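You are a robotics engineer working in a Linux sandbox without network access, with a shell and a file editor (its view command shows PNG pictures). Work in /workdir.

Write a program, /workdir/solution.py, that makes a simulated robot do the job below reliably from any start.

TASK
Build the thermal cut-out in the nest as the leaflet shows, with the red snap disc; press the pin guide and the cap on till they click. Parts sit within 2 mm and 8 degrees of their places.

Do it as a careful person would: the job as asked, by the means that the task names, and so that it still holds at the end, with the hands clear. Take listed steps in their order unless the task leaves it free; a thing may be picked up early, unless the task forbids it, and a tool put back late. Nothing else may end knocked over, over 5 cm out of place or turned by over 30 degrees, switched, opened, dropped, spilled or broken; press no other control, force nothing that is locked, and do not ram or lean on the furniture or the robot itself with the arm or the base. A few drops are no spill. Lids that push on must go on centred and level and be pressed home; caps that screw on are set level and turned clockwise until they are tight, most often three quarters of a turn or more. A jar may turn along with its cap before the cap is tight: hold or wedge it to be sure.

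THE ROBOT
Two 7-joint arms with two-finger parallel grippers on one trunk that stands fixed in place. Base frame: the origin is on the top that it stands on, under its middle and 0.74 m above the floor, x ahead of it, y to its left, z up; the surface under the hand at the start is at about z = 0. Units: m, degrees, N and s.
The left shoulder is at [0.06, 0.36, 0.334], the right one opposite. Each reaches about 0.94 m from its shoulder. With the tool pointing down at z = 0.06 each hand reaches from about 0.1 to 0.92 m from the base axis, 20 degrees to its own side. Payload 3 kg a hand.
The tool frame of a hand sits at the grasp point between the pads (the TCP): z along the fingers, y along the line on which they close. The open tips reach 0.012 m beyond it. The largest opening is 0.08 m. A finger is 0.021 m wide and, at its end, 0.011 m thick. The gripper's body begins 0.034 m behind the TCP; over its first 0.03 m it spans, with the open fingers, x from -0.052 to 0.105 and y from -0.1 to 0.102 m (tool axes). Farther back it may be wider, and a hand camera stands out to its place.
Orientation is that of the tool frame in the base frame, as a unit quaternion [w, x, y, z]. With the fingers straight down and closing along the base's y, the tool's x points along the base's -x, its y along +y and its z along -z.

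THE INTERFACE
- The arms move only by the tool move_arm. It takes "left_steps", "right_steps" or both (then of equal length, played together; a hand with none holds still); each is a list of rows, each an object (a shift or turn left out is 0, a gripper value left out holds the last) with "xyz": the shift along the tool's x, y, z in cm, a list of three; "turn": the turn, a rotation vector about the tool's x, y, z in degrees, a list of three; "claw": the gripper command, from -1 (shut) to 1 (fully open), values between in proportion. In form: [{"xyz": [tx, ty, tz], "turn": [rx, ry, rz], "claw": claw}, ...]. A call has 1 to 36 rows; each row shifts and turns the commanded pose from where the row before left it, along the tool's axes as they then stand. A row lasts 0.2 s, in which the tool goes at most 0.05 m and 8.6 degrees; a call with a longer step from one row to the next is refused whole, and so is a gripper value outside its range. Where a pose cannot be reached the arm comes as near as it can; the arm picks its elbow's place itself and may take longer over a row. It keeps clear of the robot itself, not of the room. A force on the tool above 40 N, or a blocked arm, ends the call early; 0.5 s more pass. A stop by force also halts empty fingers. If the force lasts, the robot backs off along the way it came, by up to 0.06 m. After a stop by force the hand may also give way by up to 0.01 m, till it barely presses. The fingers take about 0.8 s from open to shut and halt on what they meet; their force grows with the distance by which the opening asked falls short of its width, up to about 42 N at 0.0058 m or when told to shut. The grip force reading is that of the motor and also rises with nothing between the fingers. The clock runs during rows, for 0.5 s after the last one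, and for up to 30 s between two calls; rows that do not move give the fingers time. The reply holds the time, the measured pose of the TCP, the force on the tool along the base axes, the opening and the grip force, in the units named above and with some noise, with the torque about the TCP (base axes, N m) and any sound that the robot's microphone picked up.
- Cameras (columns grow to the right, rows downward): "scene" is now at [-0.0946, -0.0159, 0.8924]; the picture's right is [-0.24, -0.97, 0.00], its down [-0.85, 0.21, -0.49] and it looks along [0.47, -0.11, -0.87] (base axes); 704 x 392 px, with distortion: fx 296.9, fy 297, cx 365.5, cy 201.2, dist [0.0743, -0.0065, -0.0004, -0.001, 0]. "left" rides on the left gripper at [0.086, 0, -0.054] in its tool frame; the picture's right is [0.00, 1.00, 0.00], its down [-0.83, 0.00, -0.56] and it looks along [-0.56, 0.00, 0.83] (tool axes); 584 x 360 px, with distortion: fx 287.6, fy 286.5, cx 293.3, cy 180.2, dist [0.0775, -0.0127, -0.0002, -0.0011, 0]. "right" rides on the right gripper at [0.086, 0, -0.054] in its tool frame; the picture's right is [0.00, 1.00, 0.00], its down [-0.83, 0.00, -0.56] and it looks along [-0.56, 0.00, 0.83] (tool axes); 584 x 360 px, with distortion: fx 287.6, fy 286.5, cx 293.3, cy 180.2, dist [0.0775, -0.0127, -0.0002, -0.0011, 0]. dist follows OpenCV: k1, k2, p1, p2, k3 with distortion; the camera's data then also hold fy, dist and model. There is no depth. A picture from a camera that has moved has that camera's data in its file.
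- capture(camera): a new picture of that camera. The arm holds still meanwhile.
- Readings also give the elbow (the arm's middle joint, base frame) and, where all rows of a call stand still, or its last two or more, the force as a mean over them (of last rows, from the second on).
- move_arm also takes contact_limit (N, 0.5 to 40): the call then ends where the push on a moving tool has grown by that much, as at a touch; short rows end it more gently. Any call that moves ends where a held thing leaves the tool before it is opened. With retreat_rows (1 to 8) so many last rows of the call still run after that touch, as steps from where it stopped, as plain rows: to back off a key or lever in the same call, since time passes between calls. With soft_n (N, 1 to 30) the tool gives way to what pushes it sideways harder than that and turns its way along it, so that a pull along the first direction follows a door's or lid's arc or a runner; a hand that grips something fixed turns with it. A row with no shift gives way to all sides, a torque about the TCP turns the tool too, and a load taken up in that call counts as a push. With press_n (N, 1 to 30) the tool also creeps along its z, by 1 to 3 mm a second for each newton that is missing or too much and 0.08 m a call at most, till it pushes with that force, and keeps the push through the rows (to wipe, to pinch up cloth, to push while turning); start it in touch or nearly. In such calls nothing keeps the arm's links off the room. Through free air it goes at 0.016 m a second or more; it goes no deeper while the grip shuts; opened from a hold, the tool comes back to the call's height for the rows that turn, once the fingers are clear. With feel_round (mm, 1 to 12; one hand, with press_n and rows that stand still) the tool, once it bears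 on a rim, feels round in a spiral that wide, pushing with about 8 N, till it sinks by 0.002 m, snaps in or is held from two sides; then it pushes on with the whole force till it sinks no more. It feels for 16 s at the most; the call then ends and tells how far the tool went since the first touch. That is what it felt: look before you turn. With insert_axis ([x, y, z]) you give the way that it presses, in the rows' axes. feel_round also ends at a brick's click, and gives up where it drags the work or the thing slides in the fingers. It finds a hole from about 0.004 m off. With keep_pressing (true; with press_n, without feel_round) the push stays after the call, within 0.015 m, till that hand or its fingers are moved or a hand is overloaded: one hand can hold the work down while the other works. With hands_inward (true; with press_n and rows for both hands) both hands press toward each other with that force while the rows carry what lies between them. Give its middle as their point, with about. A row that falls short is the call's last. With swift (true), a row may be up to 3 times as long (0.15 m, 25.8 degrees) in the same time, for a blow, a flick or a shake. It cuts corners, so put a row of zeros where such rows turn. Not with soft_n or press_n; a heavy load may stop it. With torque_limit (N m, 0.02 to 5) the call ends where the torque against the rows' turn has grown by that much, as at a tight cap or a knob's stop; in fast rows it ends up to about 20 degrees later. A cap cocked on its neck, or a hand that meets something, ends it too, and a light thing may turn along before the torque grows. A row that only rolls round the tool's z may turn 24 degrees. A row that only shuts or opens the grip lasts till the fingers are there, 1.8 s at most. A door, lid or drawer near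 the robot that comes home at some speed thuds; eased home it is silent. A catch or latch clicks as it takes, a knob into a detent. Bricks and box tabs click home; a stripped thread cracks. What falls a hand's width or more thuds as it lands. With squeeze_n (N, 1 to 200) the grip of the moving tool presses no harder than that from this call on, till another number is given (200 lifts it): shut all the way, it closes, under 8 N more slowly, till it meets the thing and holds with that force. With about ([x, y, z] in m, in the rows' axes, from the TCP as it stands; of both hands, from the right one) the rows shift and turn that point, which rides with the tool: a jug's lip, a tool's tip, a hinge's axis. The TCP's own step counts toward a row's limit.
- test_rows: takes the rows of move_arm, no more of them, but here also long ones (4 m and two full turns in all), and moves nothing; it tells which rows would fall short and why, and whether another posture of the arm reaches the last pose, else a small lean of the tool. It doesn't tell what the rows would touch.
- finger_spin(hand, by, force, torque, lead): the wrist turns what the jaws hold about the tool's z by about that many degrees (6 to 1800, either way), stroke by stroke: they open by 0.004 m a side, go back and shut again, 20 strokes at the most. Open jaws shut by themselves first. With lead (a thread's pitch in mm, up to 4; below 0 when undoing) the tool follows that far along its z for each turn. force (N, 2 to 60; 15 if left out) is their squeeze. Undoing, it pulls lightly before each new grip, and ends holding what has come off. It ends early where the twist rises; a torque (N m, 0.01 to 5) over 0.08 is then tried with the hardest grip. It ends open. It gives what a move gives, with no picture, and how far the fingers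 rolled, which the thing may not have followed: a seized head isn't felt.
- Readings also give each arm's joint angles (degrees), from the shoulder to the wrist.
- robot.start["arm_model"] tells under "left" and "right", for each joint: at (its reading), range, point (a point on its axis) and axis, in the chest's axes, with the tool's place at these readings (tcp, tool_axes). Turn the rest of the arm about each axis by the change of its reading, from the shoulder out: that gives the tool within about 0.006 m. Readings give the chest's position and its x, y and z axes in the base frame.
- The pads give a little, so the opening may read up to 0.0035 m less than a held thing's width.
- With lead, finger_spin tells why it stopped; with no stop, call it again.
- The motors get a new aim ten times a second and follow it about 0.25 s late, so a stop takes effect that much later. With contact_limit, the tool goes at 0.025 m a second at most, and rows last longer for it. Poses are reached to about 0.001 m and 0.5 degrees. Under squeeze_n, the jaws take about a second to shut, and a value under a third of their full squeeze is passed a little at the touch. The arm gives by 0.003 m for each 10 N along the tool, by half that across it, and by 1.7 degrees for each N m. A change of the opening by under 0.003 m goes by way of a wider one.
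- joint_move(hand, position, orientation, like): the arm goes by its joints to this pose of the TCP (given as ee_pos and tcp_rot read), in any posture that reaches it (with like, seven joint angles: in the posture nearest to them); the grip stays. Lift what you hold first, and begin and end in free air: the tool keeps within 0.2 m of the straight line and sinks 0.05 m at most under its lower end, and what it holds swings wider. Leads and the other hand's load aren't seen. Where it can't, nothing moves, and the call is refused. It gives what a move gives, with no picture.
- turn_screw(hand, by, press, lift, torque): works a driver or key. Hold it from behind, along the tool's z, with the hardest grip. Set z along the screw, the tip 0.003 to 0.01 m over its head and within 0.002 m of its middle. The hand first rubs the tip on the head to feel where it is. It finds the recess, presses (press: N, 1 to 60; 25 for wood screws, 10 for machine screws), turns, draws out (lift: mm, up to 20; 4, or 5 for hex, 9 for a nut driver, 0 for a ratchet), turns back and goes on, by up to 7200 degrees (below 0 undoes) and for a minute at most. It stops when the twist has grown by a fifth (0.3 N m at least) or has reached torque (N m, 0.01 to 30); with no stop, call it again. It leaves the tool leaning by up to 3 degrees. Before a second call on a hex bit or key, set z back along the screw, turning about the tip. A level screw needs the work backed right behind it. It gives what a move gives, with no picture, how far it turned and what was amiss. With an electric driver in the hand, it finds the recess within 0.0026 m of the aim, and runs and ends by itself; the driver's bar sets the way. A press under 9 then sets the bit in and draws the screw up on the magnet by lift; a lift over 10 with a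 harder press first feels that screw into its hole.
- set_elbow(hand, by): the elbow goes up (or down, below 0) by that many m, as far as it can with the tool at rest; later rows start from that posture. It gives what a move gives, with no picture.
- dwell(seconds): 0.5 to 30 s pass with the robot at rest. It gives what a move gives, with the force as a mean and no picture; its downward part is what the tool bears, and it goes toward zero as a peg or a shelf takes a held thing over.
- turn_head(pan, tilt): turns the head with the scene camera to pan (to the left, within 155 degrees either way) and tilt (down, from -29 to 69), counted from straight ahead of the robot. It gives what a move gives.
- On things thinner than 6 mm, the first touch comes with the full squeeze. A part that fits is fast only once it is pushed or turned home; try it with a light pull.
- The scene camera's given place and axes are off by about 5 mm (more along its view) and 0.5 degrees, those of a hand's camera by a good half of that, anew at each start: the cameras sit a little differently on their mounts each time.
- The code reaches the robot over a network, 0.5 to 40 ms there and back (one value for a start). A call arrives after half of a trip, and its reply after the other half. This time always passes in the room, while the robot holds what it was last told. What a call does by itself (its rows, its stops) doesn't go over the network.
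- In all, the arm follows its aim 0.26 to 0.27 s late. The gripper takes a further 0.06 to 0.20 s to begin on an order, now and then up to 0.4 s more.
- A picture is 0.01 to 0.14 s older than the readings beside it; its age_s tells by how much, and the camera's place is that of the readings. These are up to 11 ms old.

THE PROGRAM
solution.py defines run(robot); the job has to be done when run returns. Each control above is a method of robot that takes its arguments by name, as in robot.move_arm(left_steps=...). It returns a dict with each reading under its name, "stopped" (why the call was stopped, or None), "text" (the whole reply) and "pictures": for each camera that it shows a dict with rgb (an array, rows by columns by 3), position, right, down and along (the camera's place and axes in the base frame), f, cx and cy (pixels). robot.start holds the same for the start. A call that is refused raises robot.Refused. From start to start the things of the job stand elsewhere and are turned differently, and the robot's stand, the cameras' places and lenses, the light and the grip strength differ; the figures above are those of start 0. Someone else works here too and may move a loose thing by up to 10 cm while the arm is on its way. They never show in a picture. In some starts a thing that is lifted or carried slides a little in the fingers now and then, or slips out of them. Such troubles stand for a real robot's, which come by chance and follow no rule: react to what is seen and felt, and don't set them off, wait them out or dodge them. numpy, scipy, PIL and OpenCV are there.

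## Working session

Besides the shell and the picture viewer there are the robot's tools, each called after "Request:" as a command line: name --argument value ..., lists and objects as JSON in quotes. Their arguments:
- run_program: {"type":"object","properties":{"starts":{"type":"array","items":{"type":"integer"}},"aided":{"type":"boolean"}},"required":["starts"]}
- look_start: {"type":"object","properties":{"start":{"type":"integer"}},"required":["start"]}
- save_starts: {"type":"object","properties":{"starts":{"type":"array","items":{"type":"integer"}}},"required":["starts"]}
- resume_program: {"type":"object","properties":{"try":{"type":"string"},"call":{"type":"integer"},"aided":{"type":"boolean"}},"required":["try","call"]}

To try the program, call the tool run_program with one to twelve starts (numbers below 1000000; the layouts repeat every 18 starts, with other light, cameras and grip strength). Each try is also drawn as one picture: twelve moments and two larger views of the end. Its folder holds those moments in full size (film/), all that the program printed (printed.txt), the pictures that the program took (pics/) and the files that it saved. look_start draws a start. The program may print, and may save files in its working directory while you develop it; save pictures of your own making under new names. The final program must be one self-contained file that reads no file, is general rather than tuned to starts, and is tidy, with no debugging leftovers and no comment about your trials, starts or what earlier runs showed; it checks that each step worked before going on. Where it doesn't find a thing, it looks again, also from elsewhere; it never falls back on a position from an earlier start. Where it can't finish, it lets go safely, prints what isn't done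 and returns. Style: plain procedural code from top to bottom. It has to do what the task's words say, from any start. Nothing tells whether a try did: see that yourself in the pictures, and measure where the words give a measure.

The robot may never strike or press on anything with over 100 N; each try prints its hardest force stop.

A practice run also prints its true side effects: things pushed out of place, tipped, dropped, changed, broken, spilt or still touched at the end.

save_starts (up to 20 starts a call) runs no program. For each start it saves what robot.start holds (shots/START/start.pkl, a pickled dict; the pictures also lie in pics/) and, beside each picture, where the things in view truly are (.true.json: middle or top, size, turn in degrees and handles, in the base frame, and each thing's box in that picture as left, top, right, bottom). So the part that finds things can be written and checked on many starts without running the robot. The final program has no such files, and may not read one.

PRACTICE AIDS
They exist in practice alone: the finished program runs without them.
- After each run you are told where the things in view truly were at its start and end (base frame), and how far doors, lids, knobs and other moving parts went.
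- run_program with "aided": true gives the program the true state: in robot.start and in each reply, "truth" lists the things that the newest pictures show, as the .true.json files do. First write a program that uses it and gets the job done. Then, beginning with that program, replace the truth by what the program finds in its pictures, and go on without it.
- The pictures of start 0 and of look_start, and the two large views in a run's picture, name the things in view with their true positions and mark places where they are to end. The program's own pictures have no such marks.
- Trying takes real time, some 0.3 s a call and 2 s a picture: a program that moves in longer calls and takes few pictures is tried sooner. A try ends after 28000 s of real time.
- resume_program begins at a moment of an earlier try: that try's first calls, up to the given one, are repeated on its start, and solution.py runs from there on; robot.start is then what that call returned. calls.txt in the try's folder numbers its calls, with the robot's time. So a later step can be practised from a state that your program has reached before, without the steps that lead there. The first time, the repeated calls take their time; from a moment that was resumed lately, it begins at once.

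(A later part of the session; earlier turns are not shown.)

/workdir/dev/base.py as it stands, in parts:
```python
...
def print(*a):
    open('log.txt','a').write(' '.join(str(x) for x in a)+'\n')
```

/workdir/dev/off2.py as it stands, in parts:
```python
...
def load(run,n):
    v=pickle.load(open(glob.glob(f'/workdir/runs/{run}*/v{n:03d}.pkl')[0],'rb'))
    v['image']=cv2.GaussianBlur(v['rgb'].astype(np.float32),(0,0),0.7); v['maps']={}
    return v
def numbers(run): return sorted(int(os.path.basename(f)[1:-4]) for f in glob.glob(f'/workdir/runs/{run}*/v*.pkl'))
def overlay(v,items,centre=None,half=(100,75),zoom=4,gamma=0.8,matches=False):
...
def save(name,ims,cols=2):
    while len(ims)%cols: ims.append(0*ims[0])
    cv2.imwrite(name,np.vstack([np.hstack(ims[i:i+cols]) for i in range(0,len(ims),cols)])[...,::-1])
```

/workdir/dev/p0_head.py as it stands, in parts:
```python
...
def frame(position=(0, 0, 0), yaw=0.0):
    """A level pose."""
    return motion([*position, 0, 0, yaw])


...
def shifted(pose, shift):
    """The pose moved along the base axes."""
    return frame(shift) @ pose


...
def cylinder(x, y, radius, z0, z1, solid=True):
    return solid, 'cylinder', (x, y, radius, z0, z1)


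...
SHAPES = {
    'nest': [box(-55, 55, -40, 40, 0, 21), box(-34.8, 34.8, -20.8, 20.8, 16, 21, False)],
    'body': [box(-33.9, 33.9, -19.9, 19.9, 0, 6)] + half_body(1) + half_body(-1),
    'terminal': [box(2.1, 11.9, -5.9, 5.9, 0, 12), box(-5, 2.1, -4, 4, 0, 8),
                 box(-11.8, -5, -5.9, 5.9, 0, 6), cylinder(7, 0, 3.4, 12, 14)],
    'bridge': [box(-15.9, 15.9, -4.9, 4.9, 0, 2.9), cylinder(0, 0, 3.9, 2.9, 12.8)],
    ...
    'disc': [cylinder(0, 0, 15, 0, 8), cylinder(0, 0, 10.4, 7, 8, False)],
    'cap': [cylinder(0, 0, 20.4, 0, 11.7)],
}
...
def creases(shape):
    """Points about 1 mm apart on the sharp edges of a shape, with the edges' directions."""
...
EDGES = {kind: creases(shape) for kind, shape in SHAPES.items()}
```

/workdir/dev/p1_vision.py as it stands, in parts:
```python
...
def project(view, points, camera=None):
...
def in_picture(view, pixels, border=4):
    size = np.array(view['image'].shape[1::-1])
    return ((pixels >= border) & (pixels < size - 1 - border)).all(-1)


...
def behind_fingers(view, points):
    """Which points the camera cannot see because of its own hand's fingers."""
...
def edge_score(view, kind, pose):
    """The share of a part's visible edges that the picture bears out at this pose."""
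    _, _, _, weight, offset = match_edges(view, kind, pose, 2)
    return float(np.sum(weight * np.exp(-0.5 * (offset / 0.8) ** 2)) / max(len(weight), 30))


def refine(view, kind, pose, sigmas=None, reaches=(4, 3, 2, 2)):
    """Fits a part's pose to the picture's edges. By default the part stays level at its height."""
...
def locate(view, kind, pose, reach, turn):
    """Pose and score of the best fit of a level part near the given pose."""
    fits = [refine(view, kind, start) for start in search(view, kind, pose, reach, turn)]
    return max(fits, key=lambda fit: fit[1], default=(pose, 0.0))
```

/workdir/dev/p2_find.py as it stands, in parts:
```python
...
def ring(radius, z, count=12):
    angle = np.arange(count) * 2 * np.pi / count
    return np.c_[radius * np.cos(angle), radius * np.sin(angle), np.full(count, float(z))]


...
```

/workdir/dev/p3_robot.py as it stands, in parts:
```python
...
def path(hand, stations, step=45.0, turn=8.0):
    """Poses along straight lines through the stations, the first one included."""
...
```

```bash
cd /workdir; sed -n 331,610p dev/p5_task.py; cat dev/notes_dev.py dev/build.sh
```

```text
    holding = world['holding']
    origin = [holding['origin']] if lies_flat(holding['origin']) else []
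    if any(set_down(place) for place in origin):
        return
    park(holding['hand'])
    places = free_places({'kind': holding['kind'], 'pose': holding['origin']})
    places = origin + places_for(holding['hand'], holding['down'], places, obstacles())
    if still_held() and not any(set_down(place) for place in places):
        raise Unfinished(f'the {holding["kind"]} cannot be put down')


# ---------------------------------------------------------------- putting a part in

def check_grip():
    """A picture of the held part if it still sits well in the fingers, else None.
    A small slide, and a turn of the bridge about its pin, are allowed for from then on."""
    holding = world['holding']
    kind, view = holding['kind'], look(holding['hand'], blockers(world['built']))
    pose = view['tool'] @ holding['held']
    if kind == 'bridge':
        pose = pose @ frame(yaw=yaw_of(invert(pose) @ locate(view, kind, pose, 1, 18)[0]))
        note('   turned', difference(view['tool'] @ holding['held'], pose)[5])
    sags = np.arange(-2, 12.1, 0.5)
    scores = [edge_score(view, kind, shifted(pose, (0, 0, -sag))) for sag in sags]
    note('held', kind, 'opening', opening(holding['hand']), 'sag', sags[np.argmax(scores)], max(scores))
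    note_truth(kind, pose)
    sag = max(sags[np.argmax(scores)], 0)
    holding['held'] = invert(view['tool']) @ shifted(pose, (0, 0, -sag if sag < 2 else 0))
    return view if still_held() and sag < 2 and max(scores) > 0.28 else None


def lower_into(seat):
    """Lowers the held part onto its seat; tells whether it got there.
    Where the part lands on a rim, it is lifted and tried at the next likeliest spot."""
    holding = world['holding']
    hand, (depth, enough, aim) = holding['hand'], SEATS[holding['kind']][2:]
    line = np.linspace(-2.4, 2.4, 25)
    offsets = np.stack(np.meshgrid(line, line, indexing='ij'), -1)
    chance = (1 + np.square(offsets / (0.75, 0.65)).sum(-1)) ** -3.0
    for attempt in range(7):
        nominal = seat @ invert(holding['held'])
        offset = offsets.reshape(-1, 2)[cv2.GaussianBlur(chance, (0, 0), 2).argmax()]
        settle(hand, shifted(nominal @ frame((*offset, 0)), (0, 0, depth + 2.5)))
        height = depth + 2.5
        for limit in (3, 4, 5, 5):
            move(hand, [at_height(world['aim'][hand], nominal[2, 3] + aim)], 1.0, contact_limit=limit)
            miss = difference(nominal, tool_pose(hand))
            sunk, height = height + miss[2], -miss[2]
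            note('lowered', offset, miss, world['reply'][hand + '_wrist_force'])
            if not still_held():
                return False
            if height < max(aim, 0) + 0.6 or sunk < 0.3 or height > depth - 0.5:
                break
        if height < enough + 0.12 * attempt or world['clicked']:
            return True
        chance *= 1 - 0.9 * np.exp(-(np.square(offsets - miss[:2]).sum(-1) / 0.6 ** 2) ** 2)
        move(hand, [at_height(world['aim'][hand], nominal[2, 3] + max(depth, height) + 3)], 4.0)
        if check_grip() is None:
            break
    return False


def press_home(hand, kind, seat):
    """Presses on a part with both fingertips till it clicks; tells whether it lies at the height of its seat.
    Each press is one unbroken stroke, so that the part goes past its catch and all the way down."""
    home = pointing_down(apply(seat, (0, 0, height_of(kind) + TIP)), easy_yaw(hand, seat[:2, 3]))
    set_fingers(hand, 22)
    if not travel(hand, shifted(home, (0, 0, 24))):
        return False
    settle(hand, shifted(home, (0, 0, 22)), 1.0)
    if not move(hand, [shifted(home, (0, 0, 8))], 3.0, contact_limit=3):
        return False
    for force in (15, 18, 22):
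        settle(hand, shifted(home, (0, 0, 7)), 0.6)
        ask('move_arm', **{hand + '_steps': [{}] * 12}, press_n=force)
        world['aim'][hand] = tool_pose(hand)
        height = tool_pose(hand)[2, 3] - home[2, 3]
        note('pressed', kind, hand, force, difference(home, tool_pose(hand)), world['reply'][hand + '_wrist_force'], world['clicked'])
        raise_by(hand, 20, 10.0)
        world['aim'][hand] = tool_pose(hand)
        if world['clicked'] or height > 2.5:
            break
    if world['clicked'] != (height < 2.5):
        raise Unfinished(f'the {kind} has clicked but stands too high' if world['clicked'] else f'the {kind} does not click')
    return height < 2.5


def secure(hand, kind, seat):
    """Presses a part that lies in its seat home, if it is one that clicks on, and looks whether it sits right.
    Tells whether it does; from then on it counts as built in."""
    pressed = False
    if kind in SNAPS_ON:
        # The arm with the longer reach gives more, so its push overshoots less; a hard one springs the guide off.
        hand = max(HANDS, key=lambda hand: np.linalg.norm(seat[:2, 3] - ARM_FEET[hand]))
        make_room_for(hand)
        pressed = press_home(hand, kind, seat)
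    set_fingers(hand, 80)
    for _ in range(3 if pressed or kind not in SNAPS_ON else 0):
        pose, score = locate(look(hand, blockers(world['built'])), kind, seat, 2, 6)
        miss = difference(seat, pose)
        note('placed', kind, pp(pose), miss, score)
        seen = np.linalg.norm(miss[:2]) < 2.2 and abs(miss[5]) < 8 and score > 0.35
        if seen or pressed:
            world['built'].append({'kind': kind, 'pose': pose if seen else seat})
            return True
        raise_by(hand, 30)
    mislay(hand, {'kind': kind, 'pose': seat})
    return False


def refasten_guide():
    """Takes a guide that has sprung off its catch by its ends and pushes it down till it clicks again."""
    print('The guide has sprung off its catch.')
    grips = [(hand, carrier_of('cap')['pose'] @ pointing_down((0, 0, 4 + TIP), turn)) for hand in HANDS for turn in (90, 270)]
    for hand, grip in sorted(grips, key=lambda entry: strain(*entry)):
        world['clicked'] = world['popped'] = False
        make_room_for(hand)
        set_fingers(hand, 46 + SPARE_OPENING)
        if travel(hand, shifted(grip, (0, 0, 25))):
            settle(hand, shifted(grip, (0, 0, 14)), 0.6)
            if move(hand, [grip], 3.0, contact_limit=3):
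                set_fingers(hand, 0)
                move(hand, [shifted(grip, (0, 0, -5))], 1.0, contact_limit=4)
                ask('dwell', seconds=1.0)
                set_fingers(hand, 46 + SPARE_OPENING)
            raise_by(hand, 30, 10.0)
        note('REFASTENED', hand, world['clicked'], world['popped'])
        if world['clicked'] and not world['popped']:
            return
    raise Unfinished('the guide has sprung off and does not click on again')


def put_in():
    """Takes the held part to its seat and leaves it there; tells whether that could be done with this grip."""
    holding = world['holding']
    hand, kind, carrier = holding['hand'], holding['kind'], carrier_of(holding['kind'])
    above = shifted(carrier['pose'] @ holding['seat'] @ invert(holding['held']), (0, 0, SEATS[kind][2] + 5))
    if not (travel(hand, shifted(above, (0, 0, 9))) and still_held()
            and move(hand, [above], 3.0, contact_limit=3) and still_held()):
        return False
    view = check_grip()
    if view is None:
        return False
    view['blockers'] = blockers(without(world['built'], carrier)) + [(SHAPES[kind], view['tool'] @ holding['held'])]
    pose, score = refine(view, carrier['kind'], carrier['pose'], (0.5, 0.5, 0, 0, 0, 0.5))
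    note('carrier', difference(carrier['pose'], pose), score)
    seat = pose @ holding['seat']
    if not lower_into(seat):
        return False
    if kind == 'terminal':
        # Drawn outward, the terminals leave the bridge room between their necks.
        move(hand, [shifted(world['aim'][hand], 1.2 * seat[:3, 0])], 0.6, contact_limit=2)
        note('drawn', difference(seat @ invert(holding['held']), tool_pose(hand)), world['reply'][hand + '_wrist_force'])
    release()
    return secure(hand, kind, seat)


# ---------------------------------------------------------------- the job

def still_to_do():
    return ORDER[max(len(world['built']) - 1, 0):]


def search_mislaid(kind):
    """Looks from all sides at the spots where a part may have come to lie, and adds it to the loose ones.
    Tells whether it turned out to sit in its seat."""
    hand, spots = world['mislaid'][kind]
    things = world['built'] + world['loose']
    for spot in spots:
        views = look_round(hand, spot, CHANCE.uniform((-15, -25, 130), (15, 25, 160), (4, 3)))
        for view in views:
            view['blockers'] = blockers(things)
        pose, score = find_fallen(views, kind, spot, things) if len(views) > 1 else (None, 0)
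        note('RECOVER', kind, spot, len(views), pose is not None and pp(pose), pose is not None and pose[2, :3], score)
        if score < 0.33:
            continue
        for seat in free_seats(kind):
            miss = np.abs(difference(carrier_of(kind)['pose'] @ seat, pose))
            if (miss < (1.5, 1.5, 2.5 if kind in SNAPS_ON else 1.2, 3, 3, 8 if PERIOD[kind] else 16)).all():
                seat = carrier_of(kind)['pose'] @ seat
                above = pointing_down(apply(seat, (0, 0, 50)), yaw_of(world['aim'][hand]))
                return travel(hand, above) and secure(hand, kind, seat)
        level = frame((*pose[:2, 3], 0), yaw_of(pose))
        world['loose'].insert(0, {'kind': kind, 'pose': level if lies_flat(pose) else pose})
        world['clutter'] = world['clutter'][np.linalg.norm(world['clutter'] - pose[:2, 3], axis=1) > 50]
        break
    return False


def plan_next(kind):
    """A loose part of this kind and a way to grip it; None if there is none.
    A part that has fallen, or has twice escaped the fingers, is first moved to the open table."""
    for hand in HANDS:
        if twisted(hand):
            park(hand)
    things = [thing for thing in world['loose'] if thing['kind'] == kind]
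    flat = [thing for thing in things if lies_flat(thing['pose'])]
    awkward = [thing for thing in things if not lies_flat(thing['pose']) or thing.get('failures', 0) > 1]
    easy = [thing for thing in flat if thing.get('failures', 0) < 2]
    for planner, candidates in ((plan_move_aside, awkward), (plan_grip, flat), (plan_move_aside, easy)):
        for thing in candidates:
            option = planner(thing)
            if option:
                return thing, option
    note('no plan', kind, len(things))
    return None


def try_to_fit(thing, option):
    """Takes a loose part to its seat, or to the place where it is to wait; tells whether it is built in."""
    hand = option['hand']
    if not pick_up(thing, option):
        thing['failures'] = thing.get('failures', 0) + 1
        world['failed'].append((hand, thing['pose'] @ option['grip']))
    elif 'place' in option:
        set_down(option['place'])
    elif put_in():
        return True
    else:
        world['failed'].append((hand, carrier_of(thing['kind'])['pose'] @ option['seat'] @ option['grip']))
    if still_held():
        put_back()
    return False


def fit_part(kind):
    """Gets one part from the table into its seat. The table is surveyed anew where there is none to take."""
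    world['clicked'], surveys = False, 0
    for _ in range(20):
        missing = still_to_do().count(kind) > sum(thing['kind'] == kind for thing in world['loose'])
        if missing and kind in world['mislaid'] and search_mislaid(kind):
            return
        plan = plan_next(kind)
        if plan and try_to_fit(*plan):
            return
        if not plan:
            if surveys == 3:
                raise Unfinished(f'no {kind} was found within reach')
            world['loose'], surveys = survey(still_to_do() + ['spare disc']), surveys + 1
    raise Unfinished(f'the {kind} could not be fitted')


def let_go():
    """Lowers a part that is still held onto whatever lies below it and opens the fingers."""
    if still_held():
        hand = world['holding']['hand']
        move(hand, [at_height(world['aim'][hand], TIP)], 4.0, contact_limit=3)
        release()


def run(robot):
    world.update(robot=robot, reply=robot.start, table={}, loose=[], built=[], mistaken=[], mislaid={}, failed=[],
                 holding=None, popped=False, leaflet=None, clutter=np.zeros((0, 2)))
    world['aim'] = {hand: tool_pose(hand) for hand in HANDS}
    world['mount'] = {hand: invert(tool_pose(hand)) @ camera_pose(robot.start['pictures'][hand]) for hand in HANDS}
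    try:
        for hand in HANDS:
            move(hand, [at_height(world['aim'][hand], max(330, world['aim'][hand][2, 3]))])
        world['built'] = survey(['nest'])
        if not world['built']:
            raise Unfinished('the nest was not found')
        for hand in HANDS:
            calibrate(hand, world['built'][0])
        for kind in ORDER:
            fit_part(kind)
            if world['popped']:
                refasten_guide()
        print('The cut-out is built.')
    except (Unfinished, robot.Refused) as trouble:
        note('UNFINISHED', trouble)
        let_go()
        print(f'Not done: {trouble}. Still to be fitted: {", ".join(still_to_do())}.')
    for hand in HANDS:
        park(hand)
    note('end')


import pickle, time
np.set_printoptions(precision=2, suppress=True, linewidth=200)
DEV = {'calls': 0, 'views': 0, 't0': time.time()}


def note(*a):
    t = world['reply']['time_s'] if 'reply' in world else 0
    open('log.txt', 'a').write('[%d %.0fs %.0fw] ' % (DEV['calls'], t, time.time() - DEV['t0']) + ' '.join(('%.2f' % x if isinstance(x, float) else str(x)) for x in a) + '\n')


def note_reply(control, arguments, reply):
    DEV['calls'] += 1
    DEV['last'] = reply
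    open('replies.txt', 'a').write('%d %s %s\n%s\n' % (DEV['calls'], control, {k: (v if 'steps' not in k else len(v)) for k, v in arguments.items()}, reply['text']))
    if reply.get('stopped') and 'as much as was asked' not in reply['stopped']:
        note('   stopped:', reply['stopped'])
    for key in reply:
        if 'sound' in key or 'hear' in key:
            note('   sound:', key, reply[key])
    if reply.get('truth'):
        DEV['truth'] = reply['truth']


def note_view(view):
    DEV['views'] += 1
    small = {k: v for k, v in view.items() if k not in ('image', 'maps')}
    small['rgb'] = DEV['last']['pictures'][view['hand']]['rgb']
    small['truth'] = DEV['last'].get('truth')
    pickle.dump(small, open('v%03d.pkl' % DEV['calls'], 'wb'))


def pp(pose):
    return np.r_[pose[:3, 3], yaw_of(pose), np.degrees(np.arccos(np.clip(abs(pose[2, 2]), 0, 1)))].round(2)


def note_test(hand, text, end):
    if 'every row' not in text:
        note('   test', hand, pp(end), text[text.find('short: ') + 7:][:260])


NAMES = {'ceramic body': 'body', 'terminal block': 'terminal', 'contact bridge': 'bridge', 'red snap disc': 'disc', 'blue snap disc': 'spare disc', 'pin guide': 'guide', 'sensing cap': 'cap'}


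def note_truth(kind, pose):
    c = apply(pose, [(0, 0, {'body': 11.5, 'terminal': 7.25, 'bridge': 7, 'guide': 6.25, 'disc': 4, 'cap': 6}[kind])])[0]
    ts = [t for t in DEV.get('truth', []) if NAMES.get(t['name']) == kind]
    if ts:
        t = min(ts, key=lambda t: np.linalg.norm(np.array(t['centre']) * 1000 - c))
        note('   truth', kind, pose[:3, :3].T @ (np.array(t['centre']) * 1000 - c), 'tilt', t.get('tilt'), 'yaw', wrap(t['yaw'] - yaw_of(pose), PERIOD[kind] or 1))


def note_lost(hand):
    raise_by(hand, 80)
    look(hand)
    note('   truth', [(t['name'], t['centre'], t.get('tilt'), t['yaw']) for t in DEV.get('truth', []) if t['name'] in NAMES])
#!/bin/bash
# usage: build.sh part...   (dev build with notes)
cd /workdir/dev; cat "$@" notes_dev.py > ../solution.py; python3 -m py_compile ../solution.py
```

```bash
cd /workdir; cat dev/t24.py; echo ------; cat dev/t22.py; echo -----; cat dev/off2.py; echo ----; cat dev/sum.py; nproc
```

```text
import sys; sys.path.insert(0,'dev')
import off2
from t15 import *
loose,nest,leaf=layout(8)
world.update(loose=[t for t in loose if t['kind']!='body'],built=[{'kind':'nest','pose':nest}],leaflet=leaf,clutter=np.zeros((0,2)),failed=[])
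t=[t for t in loose if t['kind']=='terminal' and t['pose'][0,3]<100][0]
p0=t['pose']
for d in ((0,0,0),(0,-1.5,0),(0,1.5,2),(1,-2.5,-2)):
  t['pose']=shifted(p0,(d[0],d[1],0))@frame(yaw=d[2])
  print(d,[(o['hand'][0],*pp(t['pose']@o['grip'])[[1,3,4]].round().tolist(),round(float(o['cost']),1)) for o in side_grips(t) if o['hand']=='left'])
------
import sys; sys.path.insert(0,'dev')
from off2 import *
c=[]
for d in sorted(glob.glob('runs/031*')+glob.glob('runs/025*')+glob.glob('runs/030*')):
    run=d.split('/')[1]
    for n in numbers(run):
        v=pickle.load(open(d+'/v%03d.pkl'%n,'rb')); v['image']=v['rgb']
        for t in v['truth'] or []:
            if t['name']=='terminal block' and t['centre'][2]<0.01 and t['tilt']==0:
                p=np.array(t['centre'])*1000; ray=v['camera'][:3,3]-p; dist=np.linalg.norm(ray)
                if dist<215 and in_picture(v,project(v,p[None]),40)[0] and not behind_fingers(v,p[None]+ring(10,0)).any(): c.append((dist,run,n,p,t['yaw']))
c.sort(key=lambda e:e[0]); c=c[:40]; print(len(c),c[0][0],c[-1][0])
V=[(load(run,n),frame((*p[:2],0),yaw)) for _,run,n,p,yaw in c]
for v,_ in V: v['blockers']=[]
def setshape(P):
    SHAPES['terminal']=[box(P['b0'],P['b1'],-P['bw'],P['bw'],0,P['bh']),box(P['n0'],P['b0'],-P['nw'],P['nw'],0,P['nh']),box(P['h0'],P['n0'],-P['hw'],P['hw'],0,P['hh']),cylinder(P['sx'],0,P['sr'],P['bh'],P['sh'])]
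    EDGES['terminal']=creases(SHAPES['terminal'])
P=dict(b0=2.1,b1=11.9,bw=5.9,bh=12,n0=-5.1,nw=3.9,nh=8,h0=-11.9,hw=5.9,hh=6,sx=7,sr=3.4,sh=14)
for nh in (6,7,8,9):
    setshape(dict(P,nh=nh)); F=[refine(v,'terminal',p) for v,p in V]; print('nh',nh,np.mean([f[1] for f in F]).round(3))
for it in range(2):
    setshape(P); F=[refine(v,'terminal',p)[0] for v,p in V]
    for k in P:
        ds=np.array([-0.8,-0.4,0,0.4,0.8]); S=[]
        for dd in ds:
            setshape(dict(P,**{k:P[k]+dd})); S.append(np.mean([edge_score(v,'terminal',p) for (v,_),p in zip(V,F)]))
        a=np.polyfit(ds,S,2); P[k]=round(P[k]+float(np.clip(-a[1]/2/a[0],-.6,.6) if a[0]<0 else 0),2)
    print(P,max(S))
-----
import pickle,glob,json,sys,time,os
for f in ('p0_head','p1_vision','p2_find','p2b_fallen','p3_robot','p4_routes','p5_task'):
    exec(compile(open(f'/workdir/dev/{f}.py').read(),f,'exec'))
np.set_printoptions(precision=2,suppress=True,linewidth=170)
def note(*a): pass
def pp(pose): return np.r_[pose[:3, 3], yaw_of(pose), np.degrees(np.arccos(np.clip(abs(pose[2, 2]), 0, 1)))].round(2)
def load(run,n):
    v=pickle.load(open(glob.glob(f'/workdir/runs/{run}*/v{n:03d}.pkl')[0],'rb'))
    v['image']=cv2.GaussianBlur(v['rgb'].astype(np.float32),(0,0),0.7); v['maps']={}
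    return v
def numbers(run): return sorted(int(os.path.basename(f)[1:-4]) for f in glob.glob(f'/workdir/runs/{run}*/v*.pkl'))
def overlay(v,items,centre=None,half=(100,75),zoom=4,gamma=0.8,matches=False):
    c=project(v,(items[0][1][:3,3] if centre is None else np.array(centre,float))[None])[0]
    x0,y0=int(c[0]-half[0]),int(c[1]-half[1])
    M=np.array([[zoom,0,-x0*zoom+(zoom-1)/2],[0,zoom,-y0*zoom+(zoom-1)/2]],float)
    im=cv2.warpAffine((255*(v['rgb']/255.)**gamma).astype(np.uint8),M,(2*half[0]*zoom,2*half[1]*zoom),flags=cv2.INTER_CUBIC)
    keep=v['blockers']
    for i,(k,p) in enumerate(items):
        v['blockers']=[(SHAPES[a],b) for j,(a,b) in enumerate(items) if j!=i]
        _,px,_=visible_edges(v,k,p)
        for q in px: cv2.circle(im,tuple(np.rint((M@[*q,1])*16).astype(int)),16,[(255,0,0),(0,255,0),(0,128,255),(255,0,255)][i%4],-1,cv2.LINE_AA,4)
    v['blockers']=keep
    return im
def save(name,ims,cols=2):
    while len(ims)%cols: ims.append(0*ims[0])
    cv2.imwrite(name,np.vstack([np.hstack(ims[i:i+cols]) for i in range(0,len(ims),cols)])[...,::-1])
----
import sys,glob,re
W=int(sys.argv[2]) if len(sys.argv)>2 else 170
for d in sorted(glob.glob(f'/workdir/runs/{sys.argv[1]}*')):
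    try: L=open(d+'/log.txt').read().split('\n')
    except: continue
    print('==',d.split('/')[-1],[l for l in L if l][-1][:40],'| lowers',sum('lowered' in l for l in L),'placed',sum('placed' in l for l in L),'plans',sum('] plan' in l for l in L),'failed tests',sum('  test' in l for l in L))
    for l in L:
        show=any(k in l for k in ('LOST','UNFIN','aside','found again','set down','unfold','RECOV','DROPP','REFAST','pop','not gripped')) or ('no plan' in l and 'body 0' not in l) or ('sound' in l and 'snap' not in l) or ('stopped' in l and 'left the tool' not in l)
        m=re.search(r'held (\w+) opening \S+ sag (\S+) (\S+)',l)
        if m: show=abs(float(m[2]))>=1.5 or float(m[3])<.36
        m=re.search(r'\] (hover|placed|calibrated) .* (\S+)$',l)
        if m: show=float(m[2])<.45
        m=re.search(r'\] placed .*\] \[(.*?)\]',l)
        if m:
            v=[float(x) for x in m[1].split()]; show|=max(map(abs,v[:2]))>1.5 or abs(v[5])>4.5
        m=re.search(r'pressed \w+ \w+ (\d+) \[(.*?)\] \[(.*?)\]',l)
        if m: show=int(m[1])>16 or 'False' in l or abs(float(m[2].split()[2]))>1.0 or not 11<float(m[3].split(',')[2])<19
        if show: print('  ',re.sub(r'\s+',' ',re.sub(r' \d+s \d+w\]',']',l))[:W])
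2
```

```bash
cd /workdir
cat > dev/t25.py <<'E'
import sys; sys.path.insert(0,'dev')
from off2 import *
c=[]
for d in sorted(glob.glob('runs/031*')+glob.glob('runs/025*')+glob.glob('runs/030*')+glob.glob('runs/018*')):
    run=d.split('/')[1]
    for n in numbers(run):
        v=pickle.load(open(d+'/v%03d.pkl'%n,'rb')); v['image']=v['rgb']
        for t in v['truth'] or []:
            if t['name']=='sensing cap' and t['centre'][2]<0.01 and t['tilt']==0:
                p=np.array(t['centre'])*1000; ray=v['camera'][:3,3]-p; dist=np.linalg.norm(ray)
                if dist<215 and in_picture(v,project(v,p[None]),40)[0] and not behind_fingers(v,p[None]+ring(4,0)).any(): c.append((dist,run,n,p,t['yaw']))
c.sort(key=lambda e:e[0]); c=c[:44]; print(len(c),c[0][0],c[-1][0])
pickle.dump(c,open('/tmp/capviews.pkl','wb'))
ims=[]
for dist,run,n,p,yaw in c[:24:2]:
    v=load(run,n); v['blockers']=[]
    ims.append(overlay(v,[],centre=p,half=(70,60),zoom=3,gamma=1.3))
save('m1.png',ims,4)
E
python3 dev/t25.py
```

```text
Traceback (most recent call last):
  File "/workdir/dev/t25.py", line 7, in <module>
    v=pickle.load(open(d+'/v%03d.pkl'%n,'rb')); v['image']=v['rgb']
                  ~~~~^^^^^^^^^^^^^^^^^^^^^^^
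FileNotFoundError: [Errno 2] No such file or directory: 'runs/018_start1/v007.pkl'
```

View /workdir/m1.png

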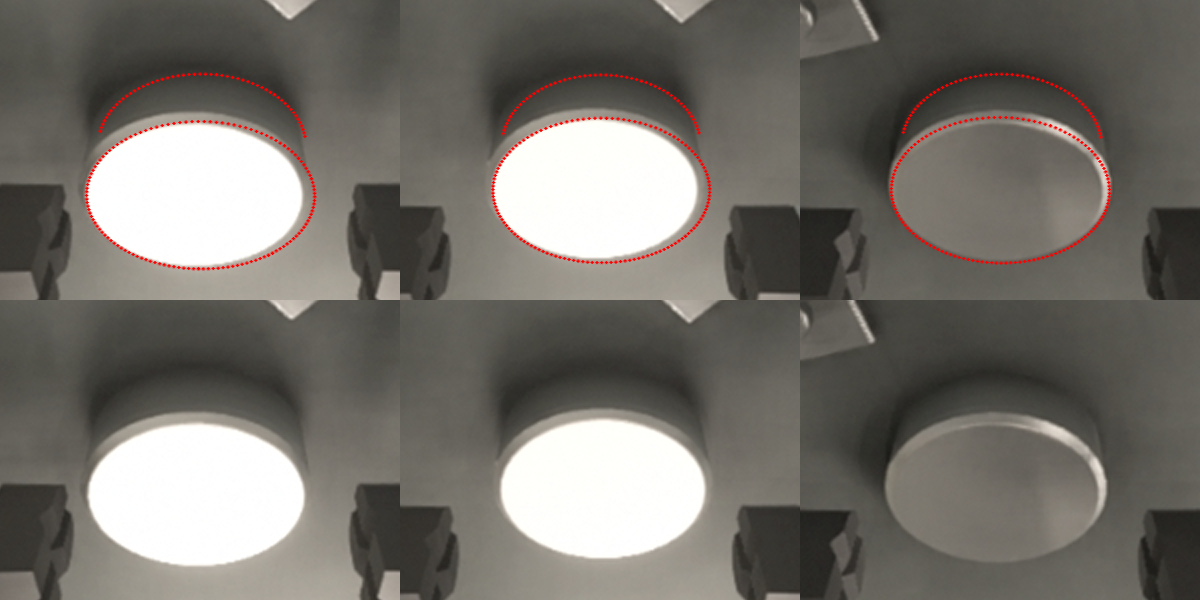

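```bash
cd /workdir; sed -i "s/+glob.glob('runs\/018\*')//" dev/t25.py; python3 dev/t25.py
```

```text
44 93.49087987999114 190.99483145901044
```

View /workdir/m1.png

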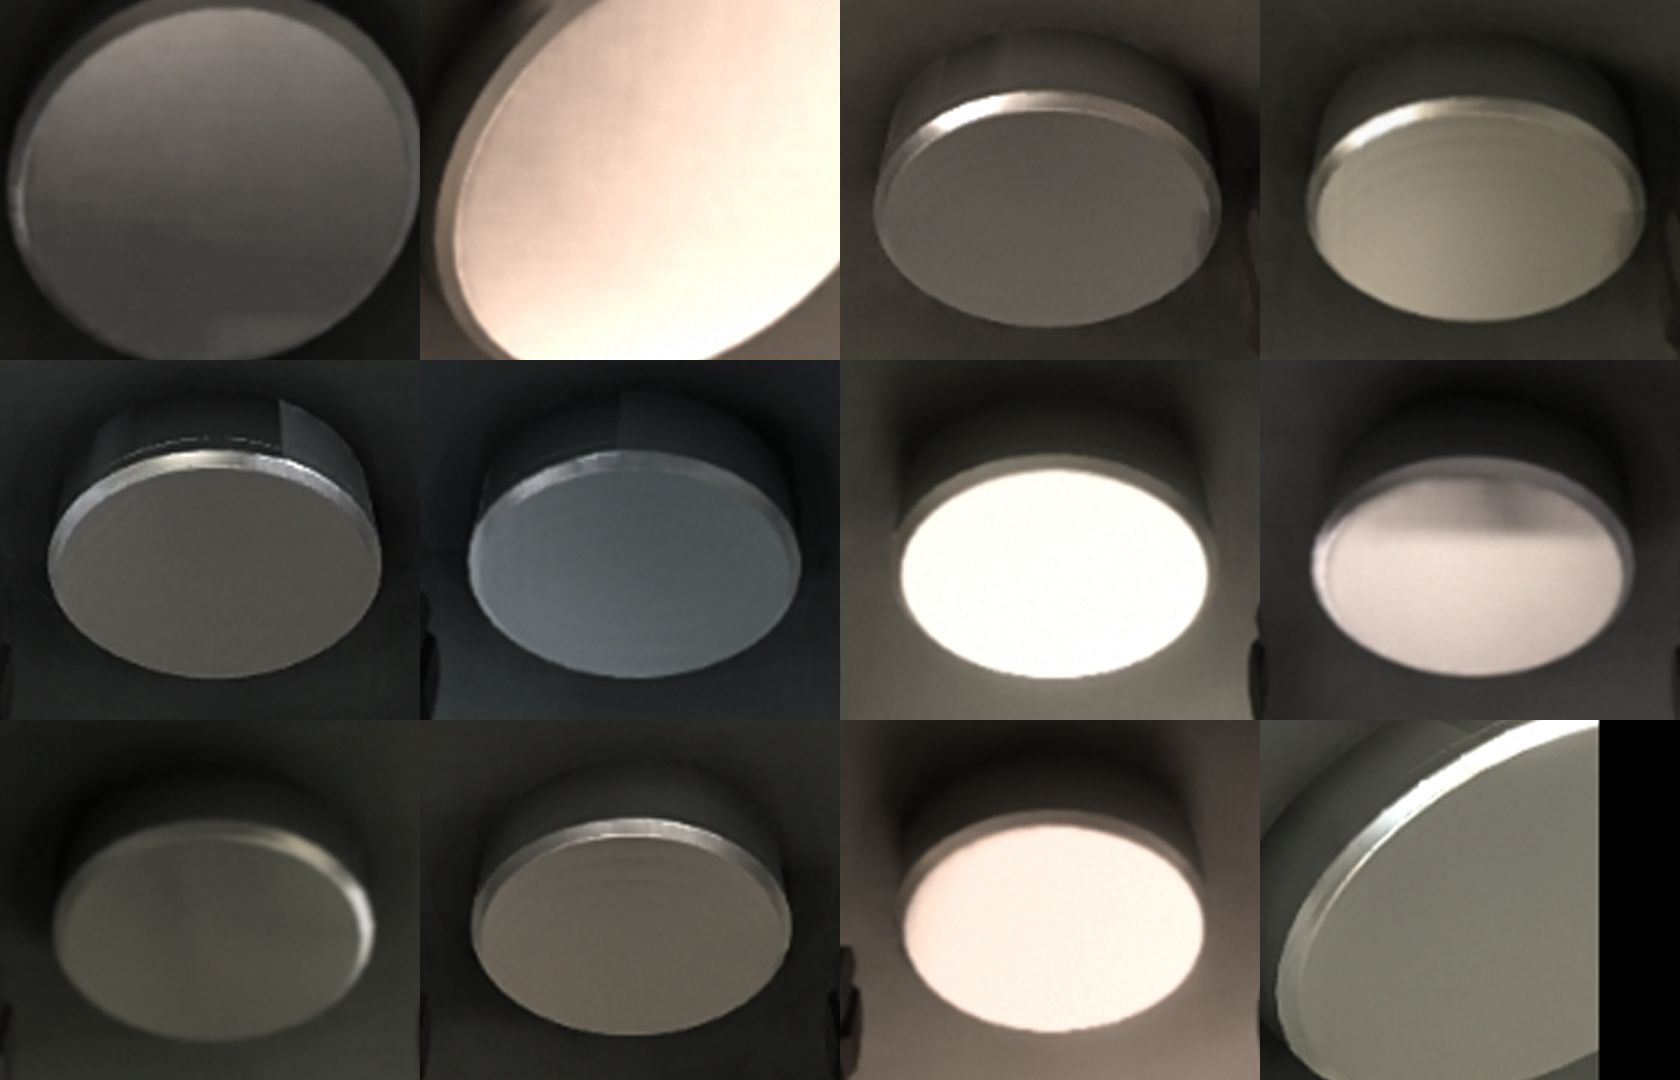

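```bash
cd /workdir; cat > dev/t26.py <<'E'
import sys; sys.path.insert(0,'dev')
from off2 import *
c=pickle.load(open('/tmp/capviews.pkl','rb'))
V=[(load(run,n),frame((*p[:2],0),0)) for _,run,n,p,yaw in c]
for v,_ in V: v['blockers']=[]
def setshape(P):
    SHAPES['cap']=[cylinder(0,0,P['r'],0,P['h'])]+([cylinder(0,0,P['r2'],0,P['h2'])] if 'r2' in P else [])
    EDGES['cap']=creases(SHAPES['cap'])
def report(P):
    setshape(P); E=[];S=[]
    rng=np.random.default_rng(0)
    for v,p in V:
        q,s=locate(v,'cap',shifted(p,(*rng.normal(size=2)*0.8,0)),3,5); S.append(s); E.append(v['tool'][:3,:3].T@(q[:3,3]-p[:3,3]))
    E=np.array(E); print(P,'mean',E.mean(0),'sd',E.std(0),'max',np.abs(E).max(0),'score',np.percentile(S,[0,10,50]))
    return E,S
report(dict(r=20.4,h=11.7))
P=dict(r=20.5,h=10.8,r2=19.3,h2=12)
report(P)
for it in range(2):
    setshape(P); F=[refine(v,'cap',p)[0] for v,p in V]
    for k in P:
        ds=np.array([-0.5,-0.25,0,0.25,0.5]); S=[]
        for dd in ds:
            setshape(dict(P,**{k:P[k]+dd})); S.append(np.mean([edge_score(v,'cap',p) for (v,_),p in zip(V,F)]))
        a=np.polyfit(ds,S,2); P[k]=round(P[k]+float(np.clip(-a[1]/2/a[0],-.4,.4) if a[0]<0 else 0),2)
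    print(P,max(S))
E,S=report(P)
for (d,run,n,_,_),e,s in zip(c,E,S): print(round(d),run,n,e[:2],round(s,2))
E
python3 dev/t26.py
```

```text
{'r': 20.4, 'h': 11.7} mean [0.07 0.01 0.  ] sd [0.75 0.61 0.  ] max [2.3  2.02 0.01] score [0.22 0.42 0.66]
{'r': 20.5, 'h': 10.8, 'r2': 19.3, 'h2': 12} mean [-0.54  0.01  0.  ] sd [0.66 0.91 0.  ] max [2.08 4.   0.01] score [0.4  0.52 0.61]
{'r': 20.68, 'h': 10.84, 'r2': 19.29, 'h2': 12.11} 0.6253474904818457
{'r': 20.71, 'h': 10.86, 'r2': 19.24, 'h2': 12.15} 0.6474159986390366
{'r': 20.71, 'h': 10.86, 'r2': 19.24, 'h2': 12.15} mean [-0.51  0.02  0.  ] sd [0.65 0.88 0.  ] max [1.81 3.78 0.01] score [0.37 0.59 0.69]
93 025_start49 324 [-0.17 -0.34] 0.59
95 031_start112 384 [-0.16  1.5 ] 0.64
107 025_start52 136 [0.79 0.27] 0.63
109 025_start43 465 [-0.93  0.64] 0.62
111 031_start113 455 [-0.92 -0.6 ] 0.74
113 031_start116 818 [-0.25  0.11] 0.69
115 031_start114 389 [-0.98  0.44] 0.74
115 031_start110 164 [-0.25  1.1 ] 0.6
115 030_start36 424 [-0.61  0.37] 0.75
115 031_start115 184 [-0.45  0.78] 0.64
116 030_start39 751 [-0.32  0.38] 0.71
116 031_start116 863 [-0.62  0.14] 0.67
117 031_start116 849 [-0.49  0.26] 0.69
119 031_start115 260 [-0.42 -0.8 ] 0.7
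119 025_start46 417 [-0.88 -0.2 ] 0.72
119 025_start43 371 [ 0.49 -1.03] 0.59
119 031_start110 655 [-1.77 -0.01] 0.61
120 025_start52 383 [0.3 0.1] 0.71
120 031_start108 340 [-0.79 -0.16] 0.7
120 030_start41 922 [-0.41 -0.52] 0.78
120 025_start52 371 [ 0.24 -0.04] 0.7
120 031_start115 334 [-0.29  0.46] 0.7
121 031_start109 189 [-0.5   0.67] 0.66
121 025_start49 517 [-0.43 -0.19] 0.63
121 031_start112 420 [-0.31  0.85] 0.68
122 031_start111 326 [-0.59  0.34] 0.78
123 025_start47 495 [-1.06  0.45] 0.75
124 031_start110 534 [-0.59  0.17] 0.59
125 031_start109 332 [-1.21 -0.07] 0.73
126 025_start50 324 [-0.73  0.07] 0.72
140 031_start114 306 [-0.66  1.48] 0.62
151 025_start49 443 [-0.43 -0.35] 0.7
153 025_start49 417 [-0.69 -0.71] 0.66
155 025_start49 303 [-1.49 -1.38] 0.59
161 031_start110 126 [-1.81 -0.75] 0.55
167 031_start113 328 [-1.44  1.44] 0.7
169 025_start47 165 [-1.05 -0.73] 0.71
179 031_start116 257 [ 0.18 -0.15] 0.59
185 025_start49 319 [-0.44 -0.63] 0.65
187 031_start116 741 [-0.61 -0.56] 0.69
189 025_start49 370 [0.77 0.3 ] 0.63
190 025_start43 460 [-0.21  0.19] 0.59
190 025_start50 165 [-1.57  1.18] 0.69
191 025_start49 39 [ 1.37 -3.78] 0.37
```

```bash
cd /workdir; python3 - <<'E'
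import re
s=open('dev/p0_head.py').read()
s=s.replace("'cap': [cylinder(0, 0, 20.4, 0, 11.7)],","'cap': [cylinder(0, 0, 20.6, 0, 10.8), cylinder(0, 0, 19.2, 0, 12)],")
open('dev/p0_head.py','w').write(s)
E
cat > dev/t27.py <<'E'
import sys; sys.path.insert(0,'dev')
from off2 import *
NAMES = {'ceramic body': 'body', 'terminal block': 'terminal', 'contact bridge': 'bridge', 'red snap disc': 'disc', 'pin guide': 'guide', 'sensing cap': 'cap'}
R={}
for d in sorted(glob.glob('runs/031*')+glob.glob('runs/025*')+glob.glob('runs/030*')):
    run=d.split('/')[1]
    for l in open(d+'/log.txt'):
        m=re.match(r'\[(\d+) .*\] hover (\w+)',l) if (re:=__import__('re')) else 0
        if not m: continue
        v=load(run,int(m[1])); k=m[2]
        ts=[t for t in v['truth'] or [] if NAMES.get(t['name'])==k]
        if not ts: continue
        t=min(ts,key=lambda t:np.linalg.norm(np.array(t['centre'])[:2]*1000-v['tool'][:2,3]))
        p=frame((*np.array(t['centre'][:2])*1000,0),t['yaw'])
        if abs(v['tool'][2,2])<0.99: continue
        q,s=locate(v,k,p,3,5)
        R.setdefault(k,[]).append([*(v['tool'][:3,:3].T@(q[:3,3]-p[:3,3]))[:2],s])
for k,r in R.items():
    r=np.array(r); print(k,len(r),'mean',r.mean(0),'sd',r.std(0),'min',r.min(0),'max',r.max(0))
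E
python3 dev/t27.py
```

```text
body 19 mean [-0.22  0.15  0.66] sd [0.44 0.32 0.05] min [-1.21 -0.4   0.57] max [0.5  0.73 0.73]
terminal 58 mean [-0.13  0.24  0.69] sd [0.4  0.37 0.11] min [-0.94 -0.49  0.  ] max [1.55 1.03 0.8 ]
bridge 19 mean [-0.53  0.17  0.69] sd [0.35 0.35 0.07] min [-1.16 -0.63  0.58] max [0.03 0.76 0.82]
guide 22 mean [-0.35  0.07  0.67] sd [0.37 0.42 0.05] min [-1.01 -0.67  0.6 ] max [0.31 0.85 0.79]
disc 20 mean [-0.54  0.13  0.75] sd [0.52 0.37 0.04] min [-1.6  -0.67  0.67] max [0.33 0.89 0.82]
cap 21 mean [-0.69  0.14  0.67] sd [0.47 0.36 0.05] min [-2.02 -0.61  0.55] max [0.2  0.88 0.76]
```

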